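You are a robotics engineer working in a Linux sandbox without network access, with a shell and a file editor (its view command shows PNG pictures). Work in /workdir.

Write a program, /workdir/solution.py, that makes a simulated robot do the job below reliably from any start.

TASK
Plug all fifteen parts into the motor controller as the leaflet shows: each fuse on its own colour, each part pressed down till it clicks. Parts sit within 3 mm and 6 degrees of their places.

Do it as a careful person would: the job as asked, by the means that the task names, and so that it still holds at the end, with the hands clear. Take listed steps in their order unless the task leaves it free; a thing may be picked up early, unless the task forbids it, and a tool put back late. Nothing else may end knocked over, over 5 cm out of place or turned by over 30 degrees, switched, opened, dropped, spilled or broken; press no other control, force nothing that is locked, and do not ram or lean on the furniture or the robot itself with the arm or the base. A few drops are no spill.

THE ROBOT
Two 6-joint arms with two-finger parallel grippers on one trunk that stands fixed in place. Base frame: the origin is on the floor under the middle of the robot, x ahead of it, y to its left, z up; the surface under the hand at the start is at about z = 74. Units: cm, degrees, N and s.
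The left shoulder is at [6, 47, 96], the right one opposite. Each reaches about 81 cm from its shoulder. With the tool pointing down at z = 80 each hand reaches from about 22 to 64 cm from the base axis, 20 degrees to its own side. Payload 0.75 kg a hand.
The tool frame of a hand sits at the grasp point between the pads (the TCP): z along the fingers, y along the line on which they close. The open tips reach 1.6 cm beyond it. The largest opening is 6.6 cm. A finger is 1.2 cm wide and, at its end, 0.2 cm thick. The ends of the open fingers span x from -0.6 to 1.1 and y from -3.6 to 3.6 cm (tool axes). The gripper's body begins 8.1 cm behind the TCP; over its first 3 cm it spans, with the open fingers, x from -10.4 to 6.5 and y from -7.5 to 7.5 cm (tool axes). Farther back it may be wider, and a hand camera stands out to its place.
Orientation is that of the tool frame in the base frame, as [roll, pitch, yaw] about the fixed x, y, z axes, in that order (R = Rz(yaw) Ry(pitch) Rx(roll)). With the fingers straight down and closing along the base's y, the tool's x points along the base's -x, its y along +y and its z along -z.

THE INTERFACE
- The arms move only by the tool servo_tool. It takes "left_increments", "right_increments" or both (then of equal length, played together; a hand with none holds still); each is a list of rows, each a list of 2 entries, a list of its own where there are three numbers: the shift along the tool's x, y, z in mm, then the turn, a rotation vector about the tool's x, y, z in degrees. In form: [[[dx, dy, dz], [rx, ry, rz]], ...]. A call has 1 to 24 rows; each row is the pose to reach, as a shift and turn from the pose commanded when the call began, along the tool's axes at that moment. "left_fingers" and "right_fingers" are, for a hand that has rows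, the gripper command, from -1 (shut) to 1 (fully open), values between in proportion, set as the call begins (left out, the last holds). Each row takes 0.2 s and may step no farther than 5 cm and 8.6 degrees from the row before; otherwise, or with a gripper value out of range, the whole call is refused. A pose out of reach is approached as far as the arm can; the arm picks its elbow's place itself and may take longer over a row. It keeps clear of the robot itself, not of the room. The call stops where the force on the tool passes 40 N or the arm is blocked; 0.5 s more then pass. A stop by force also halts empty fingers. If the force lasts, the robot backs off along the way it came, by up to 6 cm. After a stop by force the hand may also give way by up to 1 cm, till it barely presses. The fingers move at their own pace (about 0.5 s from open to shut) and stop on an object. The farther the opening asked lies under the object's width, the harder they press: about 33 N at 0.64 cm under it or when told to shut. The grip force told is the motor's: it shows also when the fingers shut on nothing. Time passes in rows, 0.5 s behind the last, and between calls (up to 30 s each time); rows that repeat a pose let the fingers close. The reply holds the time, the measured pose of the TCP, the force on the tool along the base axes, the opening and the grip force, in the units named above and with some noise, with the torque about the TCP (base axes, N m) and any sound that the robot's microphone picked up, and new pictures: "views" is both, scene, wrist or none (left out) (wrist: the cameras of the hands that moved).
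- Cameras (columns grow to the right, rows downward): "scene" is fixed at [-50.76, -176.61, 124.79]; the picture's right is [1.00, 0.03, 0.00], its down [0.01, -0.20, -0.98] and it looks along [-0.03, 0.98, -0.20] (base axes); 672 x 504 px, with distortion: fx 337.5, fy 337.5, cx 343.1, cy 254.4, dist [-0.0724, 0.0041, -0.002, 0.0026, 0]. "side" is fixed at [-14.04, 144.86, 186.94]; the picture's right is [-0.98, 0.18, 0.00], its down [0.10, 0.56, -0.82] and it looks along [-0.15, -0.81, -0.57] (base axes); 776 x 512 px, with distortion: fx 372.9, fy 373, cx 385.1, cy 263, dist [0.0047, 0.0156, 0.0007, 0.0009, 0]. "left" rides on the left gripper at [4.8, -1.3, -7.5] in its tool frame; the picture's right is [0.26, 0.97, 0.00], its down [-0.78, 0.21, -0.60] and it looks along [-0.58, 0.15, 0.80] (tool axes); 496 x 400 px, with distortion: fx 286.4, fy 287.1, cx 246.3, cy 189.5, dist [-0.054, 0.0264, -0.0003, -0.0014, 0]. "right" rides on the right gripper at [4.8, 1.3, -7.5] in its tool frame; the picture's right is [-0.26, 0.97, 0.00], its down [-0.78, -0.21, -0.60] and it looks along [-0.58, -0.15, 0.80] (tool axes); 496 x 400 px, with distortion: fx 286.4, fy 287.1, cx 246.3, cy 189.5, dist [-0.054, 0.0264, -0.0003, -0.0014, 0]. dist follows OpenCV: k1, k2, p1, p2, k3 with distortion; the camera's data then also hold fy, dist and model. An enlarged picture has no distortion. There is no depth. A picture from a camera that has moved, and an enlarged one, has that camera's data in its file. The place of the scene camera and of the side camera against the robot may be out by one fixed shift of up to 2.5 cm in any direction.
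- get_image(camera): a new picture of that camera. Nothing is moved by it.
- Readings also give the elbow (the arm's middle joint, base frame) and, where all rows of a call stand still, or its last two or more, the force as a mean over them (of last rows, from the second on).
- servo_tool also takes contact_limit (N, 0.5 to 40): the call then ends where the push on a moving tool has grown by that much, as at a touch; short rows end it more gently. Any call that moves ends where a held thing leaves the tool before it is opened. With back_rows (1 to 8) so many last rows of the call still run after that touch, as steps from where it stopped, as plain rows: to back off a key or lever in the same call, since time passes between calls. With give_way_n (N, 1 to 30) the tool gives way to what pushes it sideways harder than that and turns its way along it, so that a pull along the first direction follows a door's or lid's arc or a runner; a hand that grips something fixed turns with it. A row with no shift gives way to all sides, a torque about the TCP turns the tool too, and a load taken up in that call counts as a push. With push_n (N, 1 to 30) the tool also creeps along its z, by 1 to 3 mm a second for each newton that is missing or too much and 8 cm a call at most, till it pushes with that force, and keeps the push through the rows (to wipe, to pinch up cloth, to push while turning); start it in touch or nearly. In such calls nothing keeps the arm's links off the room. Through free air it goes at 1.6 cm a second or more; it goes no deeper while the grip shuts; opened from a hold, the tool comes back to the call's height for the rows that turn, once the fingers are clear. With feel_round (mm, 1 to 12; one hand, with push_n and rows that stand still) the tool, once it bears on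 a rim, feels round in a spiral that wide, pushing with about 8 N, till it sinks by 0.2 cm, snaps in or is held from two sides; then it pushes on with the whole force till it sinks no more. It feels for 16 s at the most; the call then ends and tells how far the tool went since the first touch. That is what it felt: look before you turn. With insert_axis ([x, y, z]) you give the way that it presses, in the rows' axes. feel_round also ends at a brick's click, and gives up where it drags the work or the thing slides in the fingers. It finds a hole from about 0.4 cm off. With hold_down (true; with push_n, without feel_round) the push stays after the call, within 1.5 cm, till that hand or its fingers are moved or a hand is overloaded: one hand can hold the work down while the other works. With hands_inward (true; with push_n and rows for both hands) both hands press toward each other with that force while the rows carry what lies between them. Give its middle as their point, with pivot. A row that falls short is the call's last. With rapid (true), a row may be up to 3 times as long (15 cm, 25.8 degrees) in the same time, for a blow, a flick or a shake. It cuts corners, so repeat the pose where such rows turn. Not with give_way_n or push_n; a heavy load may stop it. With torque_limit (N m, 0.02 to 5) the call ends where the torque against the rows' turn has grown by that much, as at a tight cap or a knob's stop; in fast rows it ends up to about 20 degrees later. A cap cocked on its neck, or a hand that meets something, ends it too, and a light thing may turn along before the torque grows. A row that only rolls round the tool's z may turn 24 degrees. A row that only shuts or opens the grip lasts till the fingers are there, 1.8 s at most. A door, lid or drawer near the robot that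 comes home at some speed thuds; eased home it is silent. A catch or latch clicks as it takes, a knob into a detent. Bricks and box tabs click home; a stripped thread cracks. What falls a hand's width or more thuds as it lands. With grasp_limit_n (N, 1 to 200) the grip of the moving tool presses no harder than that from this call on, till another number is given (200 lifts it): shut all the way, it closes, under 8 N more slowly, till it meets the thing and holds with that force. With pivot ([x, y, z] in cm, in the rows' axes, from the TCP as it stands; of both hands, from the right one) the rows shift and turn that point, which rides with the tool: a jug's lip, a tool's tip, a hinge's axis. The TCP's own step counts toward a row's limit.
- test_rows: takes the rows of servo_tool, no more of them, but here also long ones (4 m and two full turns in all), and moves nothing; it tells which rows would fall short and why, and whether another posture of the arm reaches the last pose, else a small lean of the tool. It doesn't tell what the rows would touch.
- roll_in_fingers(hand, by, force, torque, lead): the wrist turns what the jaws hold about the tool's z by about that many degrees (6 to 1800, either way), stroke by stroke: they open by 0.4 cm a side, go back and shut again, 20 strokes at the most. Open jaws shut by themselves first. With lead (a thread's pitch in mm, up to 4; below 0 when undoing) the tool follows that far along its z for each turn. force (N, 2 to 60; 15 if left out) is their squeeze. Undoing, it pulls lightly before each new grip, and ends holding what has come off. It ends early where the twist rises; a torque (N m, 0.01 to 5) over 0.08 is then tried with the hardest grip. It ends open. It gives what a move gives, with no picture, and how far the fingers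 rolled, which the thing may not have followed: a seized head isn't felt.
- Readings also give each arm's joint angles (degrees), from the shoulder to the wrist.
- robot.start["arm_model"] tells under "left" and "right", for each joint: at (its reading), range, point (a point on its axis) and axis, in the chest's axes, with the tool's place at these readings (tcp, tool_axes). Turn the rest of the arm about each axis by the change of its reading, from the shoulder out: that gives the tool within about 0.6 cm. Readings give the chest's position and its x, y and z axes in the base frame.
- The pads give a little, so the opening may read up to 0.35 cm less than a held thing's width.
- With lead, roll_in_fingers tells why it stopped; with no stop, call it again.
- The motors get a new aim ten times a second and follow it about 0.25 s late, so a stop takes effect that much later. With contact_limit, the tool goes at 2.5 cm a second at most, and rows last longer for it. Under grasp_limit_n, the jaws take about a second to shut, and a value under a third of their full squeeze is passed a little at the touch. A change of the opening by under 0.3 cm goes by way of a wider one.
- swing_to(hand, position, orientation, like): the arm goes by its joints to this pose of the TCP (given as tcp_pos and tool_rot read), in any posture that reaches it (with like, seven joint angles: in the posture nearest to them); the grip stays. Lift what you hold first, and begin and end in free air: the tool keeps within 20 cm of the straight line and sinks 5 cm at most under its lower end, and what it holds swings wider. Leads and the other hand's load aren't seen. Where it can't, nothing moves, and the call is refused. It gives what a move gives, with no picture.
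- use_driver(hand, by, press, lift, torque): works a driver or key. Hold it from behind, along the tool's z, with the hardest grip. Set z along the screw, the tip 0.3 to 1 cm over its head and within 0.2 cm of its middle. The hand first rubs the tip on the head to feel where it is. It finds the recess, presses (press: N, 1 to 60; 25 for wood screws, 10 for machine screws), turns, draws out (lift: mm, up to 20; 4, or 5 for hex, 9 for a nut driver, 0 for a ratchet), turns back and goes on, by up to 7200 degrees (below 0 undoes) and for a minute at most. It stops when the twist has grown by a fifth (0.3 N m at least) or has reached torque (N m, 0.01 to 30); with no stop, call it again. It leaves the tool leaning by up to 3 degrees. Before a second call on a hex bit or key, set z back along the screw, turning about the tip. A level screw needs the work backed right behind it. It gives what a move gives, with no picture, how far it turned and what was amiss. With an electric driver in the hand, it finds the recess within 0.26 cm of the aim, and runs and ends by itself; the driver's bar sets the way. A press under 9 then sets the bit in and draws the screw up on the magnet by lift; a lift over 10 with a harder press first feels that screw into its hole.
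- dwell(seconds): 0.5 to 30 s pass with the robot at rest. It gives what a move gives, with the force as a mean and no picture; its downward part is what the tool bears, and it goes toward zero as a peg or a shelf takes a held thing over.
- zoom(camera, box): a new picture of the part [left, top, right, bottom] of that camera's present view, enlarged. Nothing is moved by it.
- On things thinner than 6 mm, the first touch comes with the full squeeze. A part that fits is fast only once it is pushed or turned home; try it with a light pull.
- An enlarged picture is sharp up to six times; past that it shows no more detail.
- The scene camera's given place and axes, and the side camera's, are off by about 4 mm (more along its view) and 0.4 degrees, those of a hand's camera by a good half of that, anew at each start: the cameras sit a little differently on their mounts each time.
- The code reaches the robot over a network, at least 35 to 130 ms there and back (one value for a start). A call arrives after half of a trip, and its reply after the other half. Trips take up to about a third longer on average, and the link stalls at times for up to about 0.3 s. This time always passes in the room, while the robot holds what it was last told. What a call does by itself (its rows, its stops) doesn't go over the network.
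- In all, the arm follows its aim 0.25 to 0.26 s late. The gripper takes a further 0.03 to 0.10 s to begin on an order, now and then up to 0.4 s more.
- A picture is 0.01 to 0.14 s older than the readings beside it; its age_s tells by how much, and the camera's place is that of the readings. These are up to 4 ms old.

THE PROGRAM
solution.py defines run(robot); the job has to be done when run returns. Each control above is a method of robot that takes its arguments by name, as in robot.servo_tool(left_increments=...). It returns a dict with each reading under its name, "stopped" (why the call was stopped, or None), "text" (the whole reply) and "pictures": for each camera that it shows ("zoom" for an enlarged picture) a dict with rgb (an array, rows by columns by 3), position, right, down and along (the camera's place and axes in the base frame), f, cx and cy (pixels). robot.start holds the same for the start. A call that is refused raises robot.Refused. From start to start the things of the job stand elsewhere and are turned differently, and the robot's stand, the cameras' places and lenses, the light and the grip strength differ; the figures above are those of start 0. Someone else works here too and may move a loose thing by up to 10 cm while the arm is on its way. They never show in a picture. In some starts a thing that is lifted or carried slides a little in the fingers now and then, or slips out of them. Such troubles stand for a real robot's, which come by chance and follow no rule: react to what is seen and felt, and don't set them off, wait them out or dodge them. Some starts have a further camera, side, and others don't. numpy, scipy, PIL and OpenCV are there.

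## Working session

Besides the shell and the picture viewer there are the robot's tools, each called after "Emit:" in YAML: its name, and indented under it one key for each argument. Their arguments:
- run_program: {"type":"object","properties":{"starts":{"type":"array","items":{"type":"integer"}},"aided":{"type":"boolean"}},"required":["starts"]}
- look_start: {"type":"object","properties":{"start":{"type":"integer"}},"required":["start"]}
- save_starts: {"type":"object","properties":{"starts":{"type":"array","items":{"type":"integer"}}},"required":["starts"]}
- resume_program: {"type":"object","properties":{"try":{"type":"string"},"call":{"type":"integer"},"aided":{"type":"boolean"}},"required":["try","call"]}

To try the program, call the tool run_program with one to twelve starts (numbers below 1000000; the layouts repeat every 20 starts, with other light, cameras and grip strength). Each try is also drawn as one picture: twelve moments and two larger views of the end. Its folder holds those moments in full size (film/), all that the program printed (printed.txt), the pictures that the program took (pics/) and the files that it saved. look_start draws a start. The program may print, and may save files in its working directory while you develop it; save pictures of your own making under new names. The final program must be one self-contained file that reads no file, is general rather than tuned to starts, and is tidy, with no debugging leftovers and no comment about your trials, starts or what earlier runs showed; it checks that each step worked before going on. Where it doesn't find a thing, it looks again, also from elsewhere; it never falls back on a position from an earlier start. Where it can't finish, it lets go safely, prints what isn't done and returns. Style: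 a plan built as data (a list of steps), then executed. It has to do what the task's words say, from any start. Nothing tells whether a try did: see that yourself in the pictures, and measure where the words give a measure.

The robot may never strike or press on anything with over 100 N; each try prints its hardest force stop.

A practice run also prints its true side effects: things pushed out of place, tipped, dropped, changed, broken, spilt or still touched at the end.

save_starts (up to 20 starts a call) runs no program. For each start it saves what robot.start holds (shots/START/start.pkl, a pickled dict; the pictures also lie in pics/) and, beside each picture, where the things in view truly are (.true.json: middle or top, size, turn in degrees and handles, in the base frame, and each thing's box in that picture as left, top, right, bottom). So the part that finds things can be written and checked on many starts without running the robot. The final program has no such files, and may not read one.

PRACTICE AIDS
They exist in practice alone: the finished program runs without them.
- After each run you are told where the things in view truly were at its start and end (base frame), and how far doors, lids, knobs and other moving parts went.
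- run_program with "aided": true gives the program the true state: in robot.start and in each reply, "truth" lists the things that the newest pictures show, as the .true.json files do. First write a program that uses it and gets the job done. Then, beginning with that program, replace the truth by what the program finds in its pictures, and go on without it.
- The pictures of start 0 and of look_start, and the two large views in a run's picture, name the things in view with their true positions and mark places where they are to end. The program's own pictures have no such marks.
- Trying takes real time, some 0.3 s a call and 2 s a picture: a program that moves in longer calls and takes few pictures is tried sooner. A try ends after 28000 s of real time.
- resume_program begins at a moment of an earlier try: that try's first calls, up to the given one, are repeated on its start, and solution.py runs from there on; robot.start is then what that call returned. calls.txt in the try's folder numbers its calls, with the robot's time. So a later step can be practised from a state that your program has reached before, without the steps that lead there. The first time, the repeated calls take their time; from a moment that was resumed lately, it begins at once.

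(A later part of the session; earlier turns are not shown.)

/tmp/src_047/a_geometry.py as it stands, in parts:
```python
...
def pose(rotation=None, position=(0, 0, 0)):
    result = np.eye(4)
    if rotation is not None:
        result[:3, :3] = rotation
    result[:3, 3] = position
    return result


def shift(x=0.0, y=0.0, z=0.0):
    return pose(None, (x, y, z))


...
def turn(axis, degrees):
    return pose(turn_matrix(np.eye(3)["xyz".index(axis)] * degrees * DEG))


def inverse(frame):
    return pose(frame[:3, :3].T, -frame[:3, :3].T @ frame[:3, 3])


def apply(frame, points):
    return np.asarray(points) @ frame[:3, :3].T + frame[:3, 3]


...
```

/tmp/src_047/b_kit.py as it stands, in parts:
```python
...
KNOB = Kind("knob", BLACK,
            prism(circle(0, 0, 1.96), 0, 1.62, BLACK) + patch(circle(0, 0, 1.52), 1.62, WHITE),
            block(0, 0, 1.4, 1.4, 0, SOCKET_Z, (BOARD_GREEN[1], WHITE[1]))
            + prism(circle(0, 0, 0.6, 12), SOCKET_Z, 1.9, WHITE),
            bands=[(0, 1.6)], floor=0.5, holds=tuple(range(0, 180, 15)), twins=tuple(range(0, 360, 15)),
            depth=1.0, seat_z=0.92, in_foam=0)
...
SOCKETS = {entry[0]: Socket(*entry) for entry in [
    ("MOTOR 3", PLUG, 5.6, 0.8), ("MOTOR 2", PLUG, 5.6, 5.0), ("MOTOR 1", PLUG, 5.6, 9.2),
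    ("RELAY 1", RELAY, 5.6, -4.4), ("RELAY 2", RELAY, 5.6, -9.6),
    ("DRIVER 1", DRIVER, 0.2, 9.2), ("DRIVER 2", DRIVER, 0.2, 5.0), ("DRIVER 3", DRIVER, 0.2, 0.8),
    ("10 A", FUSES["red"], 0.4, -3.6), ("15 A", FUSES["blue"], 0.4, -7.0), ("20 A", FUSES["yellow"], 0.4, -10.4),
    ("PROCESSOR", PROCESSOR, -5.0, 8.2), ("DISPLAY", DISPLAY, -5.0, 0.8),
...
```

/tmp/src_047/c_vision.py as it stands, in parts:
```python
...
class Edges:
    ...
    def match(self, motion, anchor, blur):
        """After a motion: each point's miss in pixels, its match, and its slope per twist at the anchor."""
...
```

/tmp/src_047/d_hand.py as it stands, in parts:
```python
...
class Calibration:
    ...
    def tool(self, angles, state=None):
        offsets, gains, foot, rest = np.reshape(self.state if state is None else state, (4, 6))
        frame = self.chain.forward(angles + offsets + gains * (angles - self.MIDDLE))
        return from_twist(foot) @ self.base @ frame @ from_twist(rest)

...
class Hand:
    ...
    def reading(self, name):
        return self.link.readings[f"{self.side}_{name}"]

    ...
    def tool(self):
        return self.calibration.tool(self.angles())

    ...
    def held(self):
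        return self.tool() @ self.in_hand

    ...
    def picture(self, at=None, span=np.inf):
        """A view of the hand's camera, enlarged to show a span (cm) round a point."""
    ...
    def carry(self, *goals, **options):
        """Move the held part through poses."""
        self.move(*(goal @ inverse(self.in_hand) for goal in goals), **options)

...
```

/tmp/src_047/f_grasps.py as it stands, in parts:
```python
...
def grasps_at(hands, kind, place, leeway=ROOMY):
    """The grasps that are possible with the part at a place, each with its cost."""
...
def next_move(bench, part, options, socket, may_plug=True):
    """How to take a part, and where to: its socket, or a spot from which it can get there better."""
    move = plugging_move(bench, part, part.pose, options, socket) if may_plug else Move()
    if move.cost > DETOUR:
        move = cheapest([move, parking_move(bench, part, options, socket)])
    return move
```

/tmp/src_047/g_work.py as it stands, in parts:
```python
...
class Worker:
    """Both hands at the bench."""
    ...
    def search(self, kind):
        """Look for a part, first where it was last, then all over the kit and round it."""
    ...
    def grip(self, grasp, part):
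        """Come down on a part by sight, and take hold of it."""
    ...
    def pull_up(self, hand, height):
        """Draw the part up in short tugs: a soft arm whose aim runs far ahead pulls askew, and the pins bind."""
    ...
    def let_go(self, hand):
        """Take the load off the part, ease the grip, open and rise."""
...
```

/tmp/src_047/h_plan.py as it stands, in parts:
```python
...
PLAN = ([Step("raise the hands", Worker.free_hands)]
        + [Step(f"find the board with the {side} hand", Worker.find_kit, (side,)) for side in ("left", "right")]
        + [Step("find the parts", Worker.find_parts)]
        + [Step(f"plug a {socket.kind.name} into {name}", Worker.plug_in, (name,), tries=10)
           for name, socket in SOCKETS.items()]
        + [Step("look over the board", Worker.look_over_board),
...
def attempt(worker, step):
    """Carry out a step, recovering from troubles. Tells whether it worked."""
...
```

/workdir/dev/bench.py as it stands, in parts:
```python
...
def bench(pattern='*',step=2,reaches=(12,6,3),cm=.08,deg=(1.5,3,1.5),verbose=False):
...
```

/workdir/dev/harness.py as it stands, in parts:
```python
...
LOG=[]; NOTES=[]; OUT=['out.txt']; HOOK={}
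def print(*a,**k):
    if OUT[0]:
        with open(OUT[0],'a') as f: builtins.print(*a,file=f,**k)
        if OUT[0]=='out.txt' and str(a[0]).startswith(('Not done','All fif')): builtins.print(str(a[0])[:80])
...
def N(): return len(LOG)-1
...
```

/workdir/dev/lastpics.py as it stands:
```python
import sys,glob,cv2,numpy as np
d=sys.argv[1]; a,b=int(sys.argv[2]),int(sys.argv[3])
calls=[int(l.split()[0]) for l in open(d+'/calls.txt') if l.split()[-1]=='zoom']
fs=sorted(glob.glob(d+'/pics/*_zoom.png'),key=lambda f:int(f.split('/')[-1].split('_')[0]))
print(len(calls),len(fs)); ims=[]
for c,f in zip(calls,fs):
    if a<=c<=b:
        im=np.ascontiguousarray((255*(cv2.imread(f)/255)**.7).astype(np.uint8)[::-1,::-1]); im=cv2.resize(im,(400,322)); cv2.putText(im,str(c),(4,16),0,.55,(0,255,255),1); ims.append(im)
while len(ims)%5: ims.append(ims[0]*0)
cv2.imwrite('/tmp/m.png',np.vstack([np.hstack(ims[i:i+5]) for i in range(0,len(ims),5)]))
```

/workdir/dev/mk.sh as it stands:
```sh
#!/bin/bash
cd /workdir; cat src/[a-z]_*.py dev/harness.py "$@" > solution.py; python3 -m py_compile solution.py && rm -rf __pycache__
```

View /tmp/m.png

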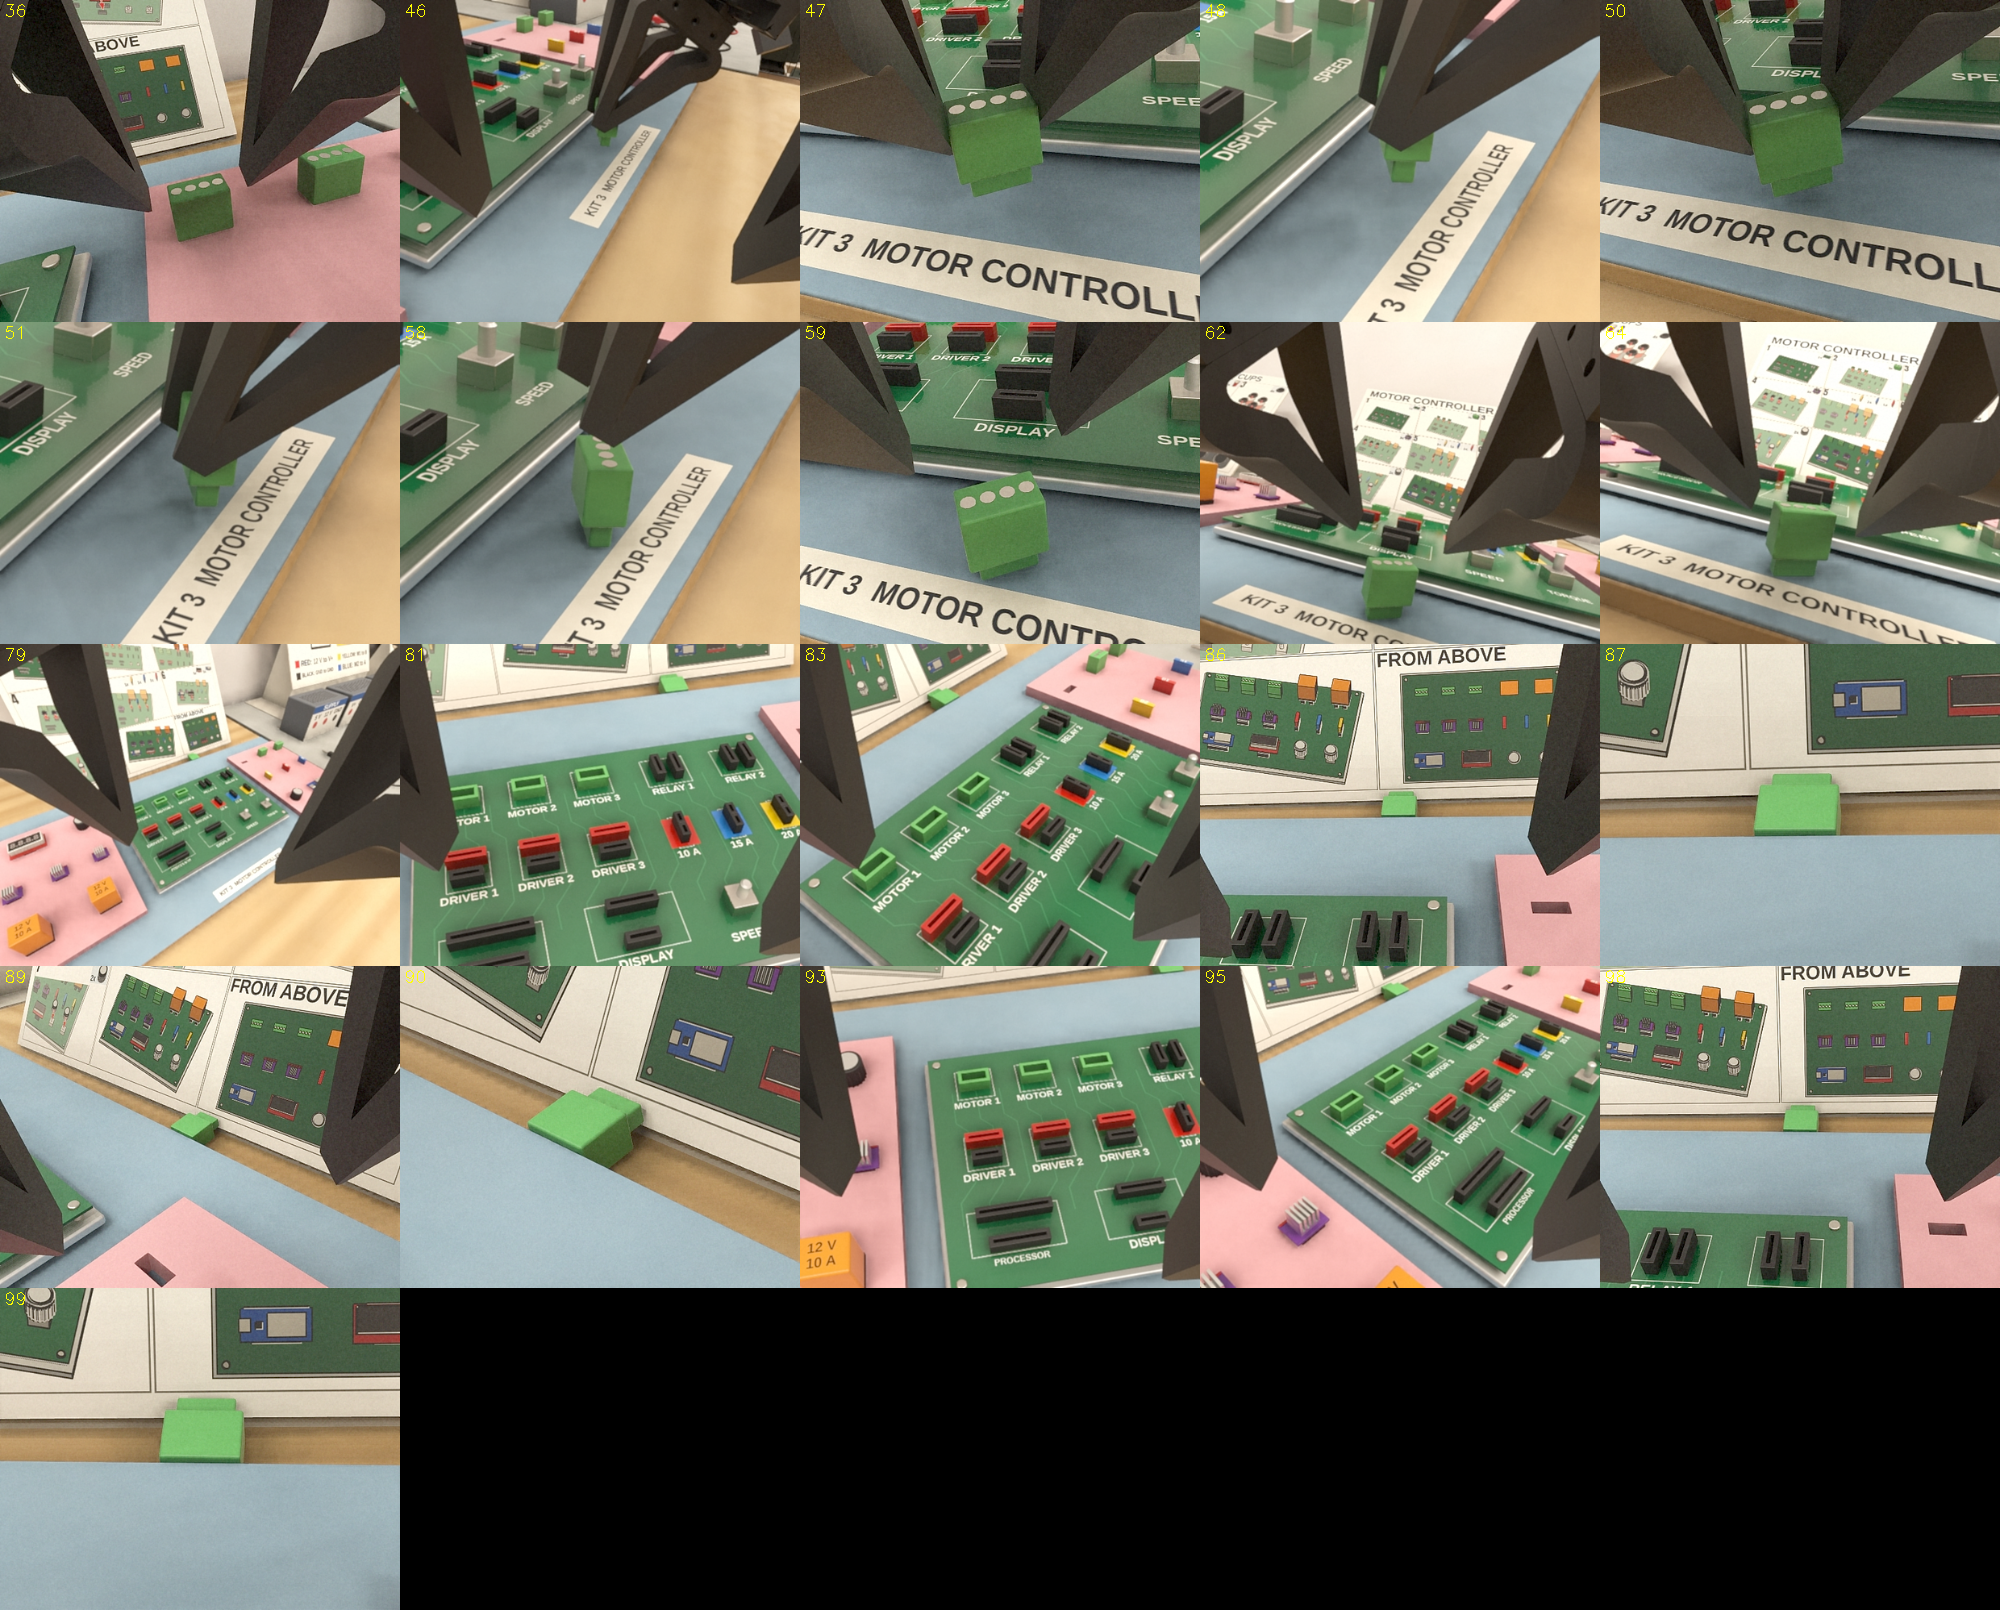

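```bash
cd /workdir && grep -n -B8 -A14 "left the tool" runs/042_start57/out.txt | cut -c1-220 | head -50; echo; grep -n -B8 -A14 "left the tool" runs/043_start60/out.txt | cut -c1-220 | head -50; cat dev/harness.py | head -80
```

```text
128-62   move r [-10.97  -0.36   2.31] miss [-0.03  0.08  0.04  0.12 -0.1  -0.07] F [-10.1, -8.4, 4.8] op 3.99 0.0
129-63   reg r 0.73 324 [0.04 0.01 0.1  0.06 0.27 0.03] 
130-63   sight terminal plug 0.82 0.7 179 at [-10.94   0.05  -1.39   0.16  -0.07  61.39] by [-0.    0.02  0.04  0.04  0.14  0.2 ]
131-64   move r [-10.77  -0.33   1.59] miss [ 0.16  0.09  0.08 -0.02 -0.25 -0.18] F [-11.6, -8.8, 3.8] op 3.99 0.0
132-65   press r 1.5 {'opening': 0, 'grasp_limit_n': 4} went [ 0.03 -0.02 -0.09 -0.29 -0.01 -0.09] F [-1.0, -0.3, 0.2] op 2.4 0.8
133-66   press r 1.5 {'opening': 0, 'grasp_limit_n': 4} went [-0.02 -0.    0.01  0.02 -0.01  0.13] F [-2.0, 0.4, -0.4] op 2.34 5.5
134-67   press r 1.5 {'opening': 0, 'grasp_limit_n': 200} went [-0.01  0.01  0.01  0.01 -0.    0.02] F [-2.4, -1.4, 0.9] op 2.28 23.6
135-68   move r [-10.59  -0.19   2.63] miss [ 0.17  0.15  0.61  0.5  -0.58  0.04] F [11.0, 10.3, -10.0] op 2.28 23.5 held [-10.56   0.23  -0.27   0.29  -0.87  61.43]
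136:   # 69 servo_tool t 109.9 | stopped in row 15 (right hand): the held thing left the tool; the commanded pose is now the measured one
137:While trying to plug a terminal plug into MOTOR 3: stopped in row 15 (right hand): the held thing left the tool; the commanded pose is now the measured one
138-70   press l -2 {'opening': 7.6} went [-0.02 -0.05  0.01 -0.07 -0.   -0.17] F [-0.4, 0.0, -1.9] op 6.6 0.0
139-71   move l [-12.01  30.96  12.84] miss [-0.   -0.01 -0.21  0.08 -0.04 -0.1 ] F [11.3, -4.4, -4.4] op 6.6 0.1
140-72   press r -2 {'opening': 1.0} went [ 0.18  0.27  2.1   1.19 -1.13  0.12] F [4.2, 5.5, -7.6] op 0.99 0.1
141-73   move r [ 4.23 -4.02 14.81] miss [ 0.3   0.08  2.86  1.72 -1.43 -0.11] F [19.2, 15.4, -3.4] op 0.99 0.1
142-76   move r [-11.82 -25.83   9.83] miss [ 0.18  0.17 -0.17 -0.24  0.12  0.18] F [11.1, 5.9, -3.8] op 0.99 0.0
143-77   move l [-16.52  12.6   20.23] miss [-0.01  0.02 -0.11  0.04  0.12 -0.35] F [-8.9, 10.0, -3.5] op 6.6 0.0
144-78 board [ 0.06 -0.1  -0.13 -0.52  0.36 -0.57]
145-79   move l [-10.38   6.04  15.7 ] miss [ 0.07  0.07 -0.17  0.25  0.23 -0.06] F [-11.8, 14.3, -3.1] op 6.6 0.1
146-80   reg l 0.86 1537 [-0.1  -0.11  0.03  0.29 -0.1   0.37] 
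147-81   move l [-2.77 12.81 11.7 ] miss [-0.1   0.08 -0.1   0.25  0.22 -0.03] F [-6.6, 4.6, -2.4] op 6.6 0.1
148-82   reg l 0.82 1275 [-0.02 -0.02  0.09  0.04  0.21 -0.17] 
149-82   sight terminal plug 0.65 1.0 195 at [   3.35    3.39    0.56  107.07   35.45 -102.72] by [ 0.09 -0.16  0.07 -0.   -2.43 -6.77]
150-82   sight terminal plug 0.35 1.5 255 at [  1.16   2.18   1.03 -26.06 102.6   11.11] by [ -0.15  -0.34  -0.54  23.34 -21.17   7.86]
151-82   sight terminal plug 0.47 1.3 220 at [  3.16   3.49   0.83 111.23  43.63 -90.13] by [  0.52  -0.21  -1.03 -12.39  35.24  -6.49]

394-193   press l 17 {} went [-0.01 -0.01 -0.05  0.1   0.09  0.07] F [4.3, -6.8, 8.9] op 4.47 32.7 held [-5.02  0.85  0.1   0.78  0.92  0.34]
395-195   reg l 0.68 714 [ 0.01 -0.02 -0.01  0.01 -0.01 -0.07] 
396-195   reg r 0.76 853 [ 0.   -0.01  0.01 -0.01  0.06  0.01] 
397-195   sight display 0.63 1.7 1034 at [-5.01  0.83  0.1   0.91  0.57  0.24] by [-0.    0.    0.01  0.12 -0.34 -0.03]
398-195   sight display 0.63 1.7 1035 at [-5.01  0.83  0.1   0.92  0.55  0.25] by [-0.    0.    0.01  0.12 -0.36 -0.03]
399-195  > seen mm [-0.3  0.1 -7.6] rot [0.9 0.6 0.2] slip [-0.   0.  -0.1 -0.1 -0.3  0.1]
400-195  home True  17
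401-196   press l 1 {} went [-0.   -0.    0.01  0.01  0.07  0.01] F [-9.7, 14.4, 0.4] op 4.47 33.1 held [-5.01  0.83  0.11  0.92  0.64  0.25]
402:   # 197 servo_tool t 263.5 | stopped in row 1 (left hand): the held thing left the tool; the commanded pose is now the measured one
403:While trying to plug a display into DISPLAY: stopped in row 1 (left hand): the held thing left the tool; the commanded pose is now the measured one
404-198   press r -2 {'opening': 7.47} went [ 0.01 -0.    0.01  0.   -0.06  0.08] F [2.2, 3.2, -3.4] op 6.47 0.0
405-199   move r [ -9.58 -17.77  11.67] miss [-0.01 -0.2   0.08 -0.05 -0.04 -0.08] F [11.6, 7.2, -5.6] op 6.47 0.1
406-200   press l 1 {} went [ 0.06 -0.01  0.18 -0.11 -0.17  0.07] F [13.0, -20.3, -5.3] op 4.2 3.5 held [-4.96  0.81  0.46  0.98  0.52  0.32]
407-201   press l 1 {'grasp_limit_n': 1} went [ 0.01 -0.01  0.01 -0.08 -0.09 -0.06] F [8.4, -13.3, -8.0] op 4.17 2.9 held [-4.94  0.8   0.47  0.9   0.43  0.26]
408-202   press l 1 {'opening': 5.07} went [ 0.09 -0.11  0.26 -0.25 -0.13  0.07] F [-0.9, 2.5, -5.9] op 5.08 0.2
409-203   move l [-4.64  0.25  7.67] miss [ 0.22 -0.36  1.48 -1.14 -0.84 -0.24] F [1.2, -1.6, -7.0] op 5.08 0.1
410-204   move l [-4.36  4.92 11.98] miss [ 0.26 -0.34  1.3  -0.98 -1.39 -0.23] F [13.2, -17.8, -3.2] op 5.08 0.1
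411-207   move r [-12.12 -26.02  10.  ] miss [-0.12 -0.02  0.    0.07 -0.14  0.03] F [9.2, 4.0, -4.6] op 6.47 0.1
412-208   move l [-16.59  12.74  20.36] miss [ 0.02 -0.   -0.01  0.2  -0.1   0.01] F [10.5, -11.5, -1.3] op 6.58 0.0
413-209 board [ 0.06 -0.11  0.06 -0.48 -0.34 -0.53]
414-210   move l [-17.57   5.12  19.68] miss [-0.15  0.07 -0.16  0.22  0.39 -0.4 ] F [-11.7, 16.1, -3.7] op 6.58 0.1
415-211   reg l 0.76 1081 [ 0.03 -0.08 -0.01  0.35 -0.05  0.38] 
416-213   move l [-11.34  13.04  13.55] miss [ 0.07 -0.   -0.25  0.38  0.11 -0.14] F [10.8, -9.4, 0.0] op 6.58 0.0
417-214   reg l 0.77 764 [ 0.01  0.04  0.02 -0.03  0.23 -0.28] 


# ---- development harness ----
import pickle, time, traceback, builtins
np.set_printoptions(precision=2, suppress=True, linewidth=220)
LOG=[]; NOTES=[]; OUT=['out.txt']; HOOK={}
def print(*a,**k):
    if OUT[0]:
        with open(OUT[0],'a') as f: builtins.print(*a,file=f,**k)
        if OUT[0]=='out.txt' and str(a[0]).startswith(('Not done','All fif')): builtins.print(str(a[0])[:80])
class Spy:
    def __init__(s, robot): s._r=robot; s.start=robot.start; s.Refused=robot.Refused; LOG.append(('start',{},robot.start))
    def __getattr__(s, name):
        def call(**k):
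            r=getattr(s._r,name)(**k); keep=dict(r)
            if name=='zoom': keep['pictures']={'zoom':{a:b for a,b in r['pictures']['zoom'].items() if a!='rgb'}}
            LOG.append((name,k,keep))
            extra=[l for l in r['text'].split('\n') if l and not l.startswith(('t:','left_','right_','chest','truth')) and 'joints allow' not in l and 'f, cx' not in l and '.png' not in l and 'stops so far' not in l]
            if (extra and name!='zoom') or r['stopped'] or 'heard' in r: print('   #',len(LOG)-1,name,'t',r.get('t'),'|',' / '.join(extra)[:400])
            return r
        return call
def note(**k): NOTES.append(dict(k,call=len(LOG)-1))
def tw(t): return np.r_[t[:3],np.asarray(t[3:])/DEG]
def wrap(owner,name,after=None,before=None):
    inner=getattr(owner,name) if owner else globals()[name]
    def outer(*a,**k):
        b=before(*a,**k) if before else None
        r=inner(*a,**k)
        if after: after(r,b,*a,**k)
        if name in HOOK: HOOK[name](r,b,*a,**k)
        return r
    setattr(owner,name,outer) if owner else globals().__setitem__(name,outer)
LAST={}
def N(): return len(LOG)-1
def state(h): return f"F {h.reading('wrist_force')} op {h.reading('opening')} {h.reading('grip_force')}"
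wrap(None,'align',lambda r,b,*a,**k:LAST.update(fit=r))
wrap(Hand,'move',lambda r,b,h,*g,**k:print(N(),'  move',h.side[0],h.tool()[:3,3],'miss',tw(difference(h.tool(),g[-1])),state(h),*(['held',tw(to_twist(h.held()))] if h.part else [])))
wrap(Hand,'press',lambda r,b,h,f,*a,**k:print(N(),'  press',h.side[0],f[0],k,'went',tw(difference(h.tool(),b)),state(h),*(['held',tw(to_twist(h.held()))] if h.part else [])),lambda h,f,**k:LAST.update(force=f[0]) or h.tool())
wrap(Bench,'register',lambda r,b,s,h,v,*a,**k:print(N(),'  reg',h.side[0],'%.2f'%LAST['fit'].score,LAST['fit'].points,tw(difference(h.tool(),b)),'' if r else 'REG-FAILED'),lambda s,h,*a,**k:h.tool())
wrap(Bench,'sight',lambda r,b,s,kind,guess,*a,**k:print(N(),'  sight',kind.name,'%.2f %.1f'%(r.edges,r.misfit),LAST['fit'].points,'at',tw(to_twist(r.pose)),'by',tw(difference(r.pose,guess))))
wrap(None,'find_board',lambda r,b,*a:print(N(),'board',r is not None and tw(to_twist(r))))
wrap(Worker,'lay_down',lambda r,b,w,h:print(N(),'LAID DOWN'))
wrap(None,'next_move',lambda r,b,bench,part,o,s,*a:r.grasp and print(N(),'==',s.name,'t',round(bench.hands[0].link.readings['t']),r.grasp.hand.side[0],r.grasp.yaw,r.grasp.tilt,'held' if part.pose is None else np.round(part.pose[:2,3]),'->','seat' if r.plugging else 'mat',np.round(turn_vector(r.place)/DEG),'c%.0f'%r.cost))
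wrap(Bench,'find',lambda r,b,s,k,*a,**kw:print(N(),' find',k.name,kw,'%.2f'%r.merit,r.pose is not None and tw(to_twist(r.pose))))
def rel(h,p):
    o=h.outward(p[:3,3]); v=difference(h.held(),p); return 'mm %s rot %s'%(np.round(np.array([o,np.cross(UP,o),UP])@v[:3]*10,1),np.round(v[3:]/DEG,1))
wrap(Hand,'slide',lambda r,b,h,w,f,*a,**k:print(N(),'  slide',h.side[0],w,'went',tw(difference(h.tool(),b)),state(h)),lambda h,*a,**k:h.tool())
wrap(Worker,'bring',None,lambda w,h,p:LAST.update(place=p))
wrap(Worker,'inspect',lambda r,b,w,h:print(N(),' > seen',rel(h,LAST['place']),'slip',np.round(tw(difference(h.in_hand,b))*[10,10,10,1,1,1],1)),lambda w,h:h.in_hand)
wrap(Worker,'enter',lambda r,b,w,h,m:print(N(),' entered',r,rel(h,m)))
wrap(Worker,'press_home',lambda r,b,w,h,k,s:print(N(),' home',h.part.clicked,'' if w.link.latch=='in' else 'SILENT',LAST['force']))
wrap(Worker,'release',lambda r,p,w,h:print(N(),' released',np.round(tw(difference(p.pose,p.seat if p.socket else LAST['place']))*[10,10,10,1,1,1],1)),lambda w,h:h.part)
def which(robot):
    K={(27.7, 8.06, 108.31, 31.53, -15.89, 107.46): 0, (34.35, 69.55, 102.63, 30.41, -73.74, 102.05): 1, (42.4, 75.99, 99.48, 35.09, -22.66, 107.68): 2, (34.09, 8.96, 102.63, 31.27, -16.36, 105.0): 3, (39.23, 13.95, 96.23, 36.95, -19.35, 101.86): 4, (32.46, 13.97, 103.16, 30.51, -73.77, 105.88): 5, (33.84, 9.76, 104.55, 30.44, -73.66, 100.59): 6, (34.44, 69.61, 105.35, 36.92, -19.41, 100.75): 7, (34.51, 69.59, 105.3, 30.94, -17.06, 105.74): 8, (28.12, 6.63, 108.41, 36.11, -20.98, 104.68): 9, (34.36, 69.51, 103.05, 30.41, -73.68, 100.59): 10, (34.46, 69.56, 104.83, 31.23, -16.59, 109.31): 11, (42.29, 75.87, 95.64, 35.58, -21.78, 104.33): 12, (34.32, 7.89, 99.51, 36.85, -19.55, 102.54): 13, (28.08, 6.54, 106.65, 31.76, -15.39, 106.81): 14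, (32.6, 13.67, 105.9, 34.88, -22.94, 103.07): 15, (34.2, 8.61, 103.88, 36.7, -19.83, 104.17): 16, (34.21, 8.64, 103.29, 30.79, -17.35, 107.68): 17, (34.21, 8.46, 99.38, 35.35, -22.12, 106.05): 18, (32.98, 12.65, 105.45, 31.25, -16.45, 106.93): 19}
    return K[min(K,key=lambda k:length(np.subtract(k,list(robot.start['left_tcp_pos'])+list(robot.start['right_tcp_pos']))))]
experiment=globals().get('run')
def run(robot):
    t0=time.time()
    try: experiment(Spy(robot))
    except Exception: print(traceback.format_exc()); builtins.print(traceback.format_exc()[-300:])
    builtins.print('calls',len(LOG),'real',round(time.time()-t0),'cpu',round(time.process_time()),'clicks',sum('snap' in str(r.get('heard')) for _,_,r in LOG))
    pickle.dump((LOG,NOTES),open('log.pkl','wb'))
```

```bash
cd /workdir && python3 - <<'E'
L=[l.split() for l in open('runs/048_start89/calls.txt')]
print([l[0] for l in L if l[-1]=='swing_to'])
E
```

```text
['2', '4', '244', '245']
```

```bash
cd /workdir && sed -n 195,262p runs/048_start89/calls.txt | tr '\n' ';' | sed 's/servo_tool/S/g; s/zoom/Z/g; s/ s / /g'; python3 dev/lastpics.py runs/048_start89 200 262
```

```text
195 268.1 S;196 268.1 Z;197 269.7 S;198 269.8 Z;199 270.9 S;200 272.3 S;201 273.5 S;202 274.6 S;203 275.8 S;204 279.2 S;205 282.2 S;206 282.3 Z;207 282.5 Z;208 282.6 Z;209 284.1 S;210 284.2 Z;211 284.3 Z;212 285.9 S;213 286.9 S;214 286.9 Z;215 287.0 Z;216 288.8 S;217 288.9 Z;218 289.0 Z;219 290.8 S;220 290.9 Z;221 290.9 Z;222 292.8 S;223 292.9 Z;224 293.0 Z;225 294.9 S;226 294.9 Z;227 295.0 Z;228 298.8 S;229 300.0 S;230 301.1 S;231 302.3 S;232 303.6 S;233 304.8 S;234 305.9 S;235 306.8 S;236 308.2 S;237 309.0 S;238 310.0 S;239 311.3 S;240 312.5 S;241 314.7 S;242 315.9 S;243 318.0 S;244 318.8 swing_to;245 319.6 swing_to;246 322.4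 S;247 325.4 S;248 325.5 Z;249 327.2 S;250 327.3 Z;251 329.6 S;252 329.7 Z;253 334.6 S;254 334.7 Z;255 334.9 Z;256 337.3 S;257 337.3 Z;258 337.5 Z;259 344.7 S;260 344.7 Z;261 346.1 S;262 346.1 Z;365 365
```

View /tmp/m.png

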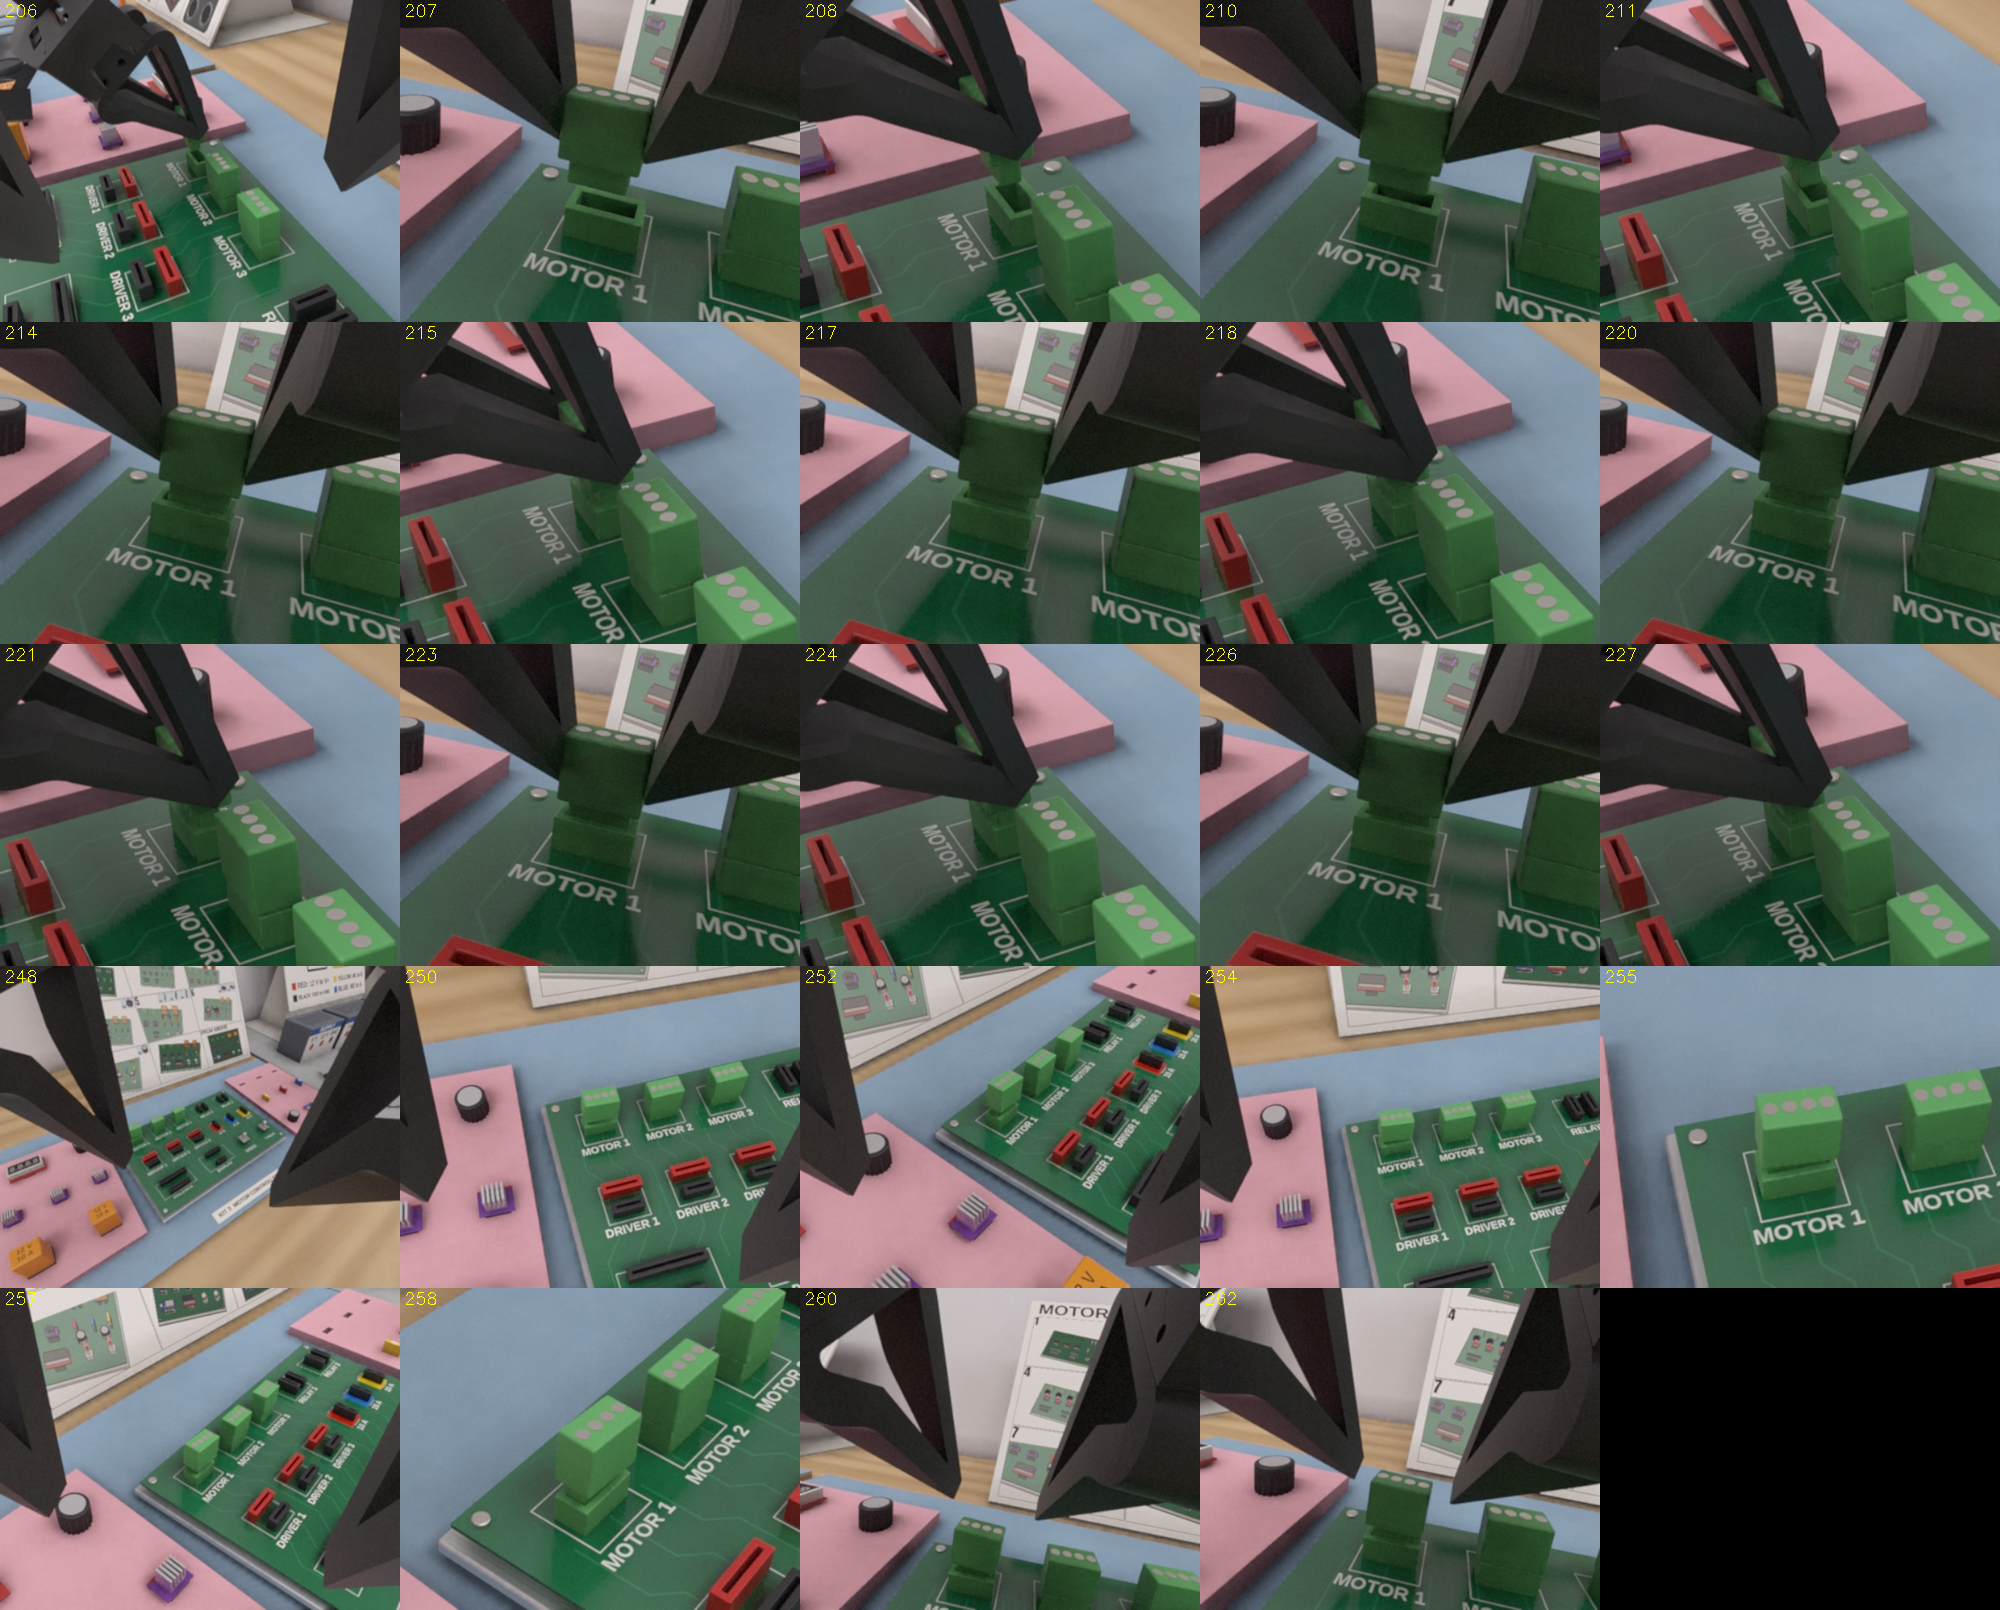

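```bash
cd /workdir && python3 - <<'E'
import glob,re
for r in ('044','046'):
  for d in sorted(glob.glob(f'runs/{r}_start*')):
    T=open(d+'/out.txt').read().split('\n')
    for i,l in enumerate(T):
        m=re.match(r'\d+ == (SPEED|TORQUE)',l)
        if m:
            out=[];lastmove=''
            for k in T[i+1:i+30]:
                if ' move ' in k and not out: lastmove=re.search(r'miss \[(.*?)\]',k).group(1).split()[:3]
                if 'grasp_limit' in k: out.append(re.search(r'op (\S+ \S+)',k).group(1))
                if "200}" in k: break
            print(d[5:],m.group(1)[0],lastmove,out)
E
for s in 84 93 95; do python3 - <<E
L=[l.split() for l in open('runs/048_start$s/calls.txt')]
t=[float(l[1]) for l in L]
print($s,' '.join(('Z' if l[-1]=='zoom' else '%.1f'%(t[i]-t[i-1])) for i,l in enumerate(L) if i>len(L)-105 and i<len(L)-60))
E
done
```

```text
044_start64 S ['0.07', '-0.02', '0.03'] ['1.94 2.7', '1.9 27.9']
044_start64 T ['0.07', '-0.06', '-0.01'] ['1.97 3.1', '1.9 28.8']
044_start65 S ['-0.1', '-0.01', '-0.11'] ['1.96 8.9', '1.89 32.8']
044_start65 T ['-0.02', '-0.01', '-0.08'] ['1.96 3.5', '1.88 33.7']
044_start66 S ['0.12', '0.01', '0.11'] ['1.94 12.5', '1.91 30.9']
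044_start66 T ['0.', '0.04', '-0.13'] ['1.96 6.7', '1.89 32.9']
044_start67 S ['-0.04', '0.05', '-0.17'] ['1.98 7.8', '1.89 29.4']
044_start67 T ['-0.08', '0.04', '-0.19'] ['1.98 0.4', '1.98 4.0', '1.89 26.5']
044_start68 S ['0.03', '-0.1', '0.06'] ['2.11 0.0', '1.98 4.7', '1.92 21.2']
044_start68 T ['-0.02', '-0.03', '-0.09'] ['1.98 0.9', '1.98 4.5', '1.89 20.5']
044_start69 S ['-0.07', '-0.01', '-0.12'] ['1.98 6.0', '1.91 19.1']
044_start69 T ['-0.09', '-0.02', '0.02'] ['1.98 5.9', '1.91 20.1']
044_start70 S ['-0.1', '-0.18', '0.04'] ['1.96 7.9', '1.91 32.2']
044_start70 T ['-0.04', '-0.04', '-0.02'] ['1.96 2.4', '1.91 33.4']
044_start71 S ['0.', '0.03', '0.06'] ['1.98 9.5', '1.89 32.8']
044_start71 T ['0.1', '0.03', '-0.16'] ['1.92 8.0', '1.86 32.8']
044_start72 S ['0.08', '-0.', '0.'] ['2.27 0.1', '1.99 3.6', '1.89 26.7']
044_start72 T ['0.09', '0.04', '-0.03'] ['1.96 8.1', '1.89 27.7']
044_start73 S ['-0.01', '-0.11', '0.09'] ['1.99 0.5', '1.97 5.3', '1.91 23.8']
044_start73 T ['-0.01', '0.04', '-0.01'] ['1.96 10.3', '1.91 24.6']
044_start74 S ['0.12', '-0.11', '0.04'] ['1.95 10.1', '1.92 26.1']
044_start74 T ['-0.04', '-0.01', '-0.2'] ['1.95 3.6', '1.89 27.3']
044_start81 S ['0.', '0.05', '-0.06'] ['1.95 12.3', '1.9 31.8']
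044_start81 T ['-0.16', '-0.08', '0.04'] ['2.03 0.0', '1.97 4.2', '1.9 31.3']
046_start40 S ['-0.01', '-0.02', '-0.'] ['1.95 8.4', '1.89 32.5']
046_start40 T ['0.05', '-0.04', '-0.06'] ['1.98 0.1', '1.98 4.4', '1.89 31.0']
046_start55 S ['0.15', '-0.11', '0.08'] ['2.32 0.1', '1.97 4.2', '1.9 31.1']
046_start55 T ['-0.06', '0.08', '-0.08'] ['2.0 0.1', '1.97 3.9', '1.89 30.6']
046_start57 S ['0.07', '0.07', '0.08'] ['1.95 3.2', '1.92 25.1']
046_start57 T ['-0.08', '0.08', '-0.02'] ['1.95 4.4', '1.89 25.3']
046_start60 S ['-0.02', '0.', '-0.02'] ['1.94 8.1', '1.9 33.1']
046_start60 T ['-0.1', '-0.04', '-0.07'] ['2.0 0.3', '1.98 4.1', '1.9 31.0']
046_start73 S ['0.1', '0.03', '0.16'] ['1.98 7.2', '1.91 25.0']
046_start73 T ['0.', '0.03', '-0.02'] ['1.98 7.1', '1.9 24.5']
046_start75 S ['-0.14', '-0.02', '-0.09'] ['1.94 8.1', '1.91 32.5']
046_start75 T ['-0.1', '-0.03', '-0.13'] ['1.98 8.9', '1.91 32.8']
046_start77 S ['0.15', '-0.11', '0.2'] ['1.98 8.3', '1.9 33.2']
046_start77 T ['0.02', '0.1', '-0.04'] ['1.94 8.0', '1.9 32.1']
046_start80 S ['0.12', '0.05', '0.17'] ['2.01 0.0', '1.98 4.3', '1.91 31.6']
046_start80 T ['0.08', '0.01', '-0.08'] ['2.08 0.0', '1.98 4.4', '1.88 31.7']
84 Z Z 1.8 Z Z 2.1 1.0 Z Z 2.5 Z Z 3.2 1.8 Z Z 2.1 1.3 1.5 1.4 Z Z 4.0 3.7 Z 1.3 Z 1.1 1.0 1.4 1.3 1.1 3.9 2.8 Z Z Z 1.7 Z Z 1.7 1.0 Z Z
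93 1.9 2.6 2.0 Z Z 2.0 0.8 1.6 1.4 Z Z 3.9 3.6 Z 1.5 Z 1.1 1.2 1.2 1.2 1.1 3.8 2.8 Z Z Z 1.8 Z Z 1.9 0.9 Z Z 2.3 Z Z 3.1 Z Z 2.9 Z Z 3.1 Z
95 Z Z 5.8 1.1 Z Z 2.6 Z Z 3.0 Z Z 3.1 2.0 Z Z 2.0 1.4 1.0 1.4 Z Z 3.0 3.4 Z 1.5 Z 1.3 1.4 1.2 1.2 3.8 2.0 Z Z Z 1.7 Z Z 1.6 1.0 Z Z 2.4
```

```bash
cd /workdir && cat > dev/e17.py <<'E'
def experiment(robot):
    w=Worker(robot)
    for s in PLAN[:4]: attempt(w,s)
    rng=np.random.default_rng(int(abs(robot.start['left_tcp_pos'][0])*1000))
    def yaw(h):
        h.picture(h.tool()[:3,3],10)
        t=[x for x in LOG[-1][2].get('truth') or [] if 'knob' in x['name'] and x['centre'][1]*h.sign>0]
        return t[0]['yaw'] if t else np.nan
    for name,sg,n in (('SPEED',1,7),('TORQUE',-1,4)):
        part=next(p for p in w.bench.parts if p.kind is KNOB and p.pose[1,3]*sg>0)
        move=next_move(w.bench,part,grasps_at(w.hands,KNOB,part.pose),SOCKETS[name]); h=move.grasp.hand
        for i in range(n):
            off=np.round(rng.uniform(-1,1,3)*[0.35,0.25,0.15],2)
            g=copy(move.grasp); g.tool=pose(np.eye(3),apply(turn('z',g.yaw),off))@g.tool
            y0=yaw(h) if i else -90
            w.grip(g,part); p0=h.held(); y1=yaw(h); op=h.reading('opening')
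            real=apply(turn('z',-g.yaw),(inverse(h.in_hand)-move.grasp.tool)[:3,3])
            w.pull_up(h,0.85); h.carry(shift(z=3)@p0,shift(z=0.6)@p0,speed=6); y2=yaw(h)
            h.carry(shift(z=-0.1)@p0,speed=1.5); w.let_go(h); part.pose=p0
            print('SPIN',N(),name,off,real,op,y1-y0,y2-y1)
E
dev/mk.sh dev/e17.py
```

```text
(no output)
```

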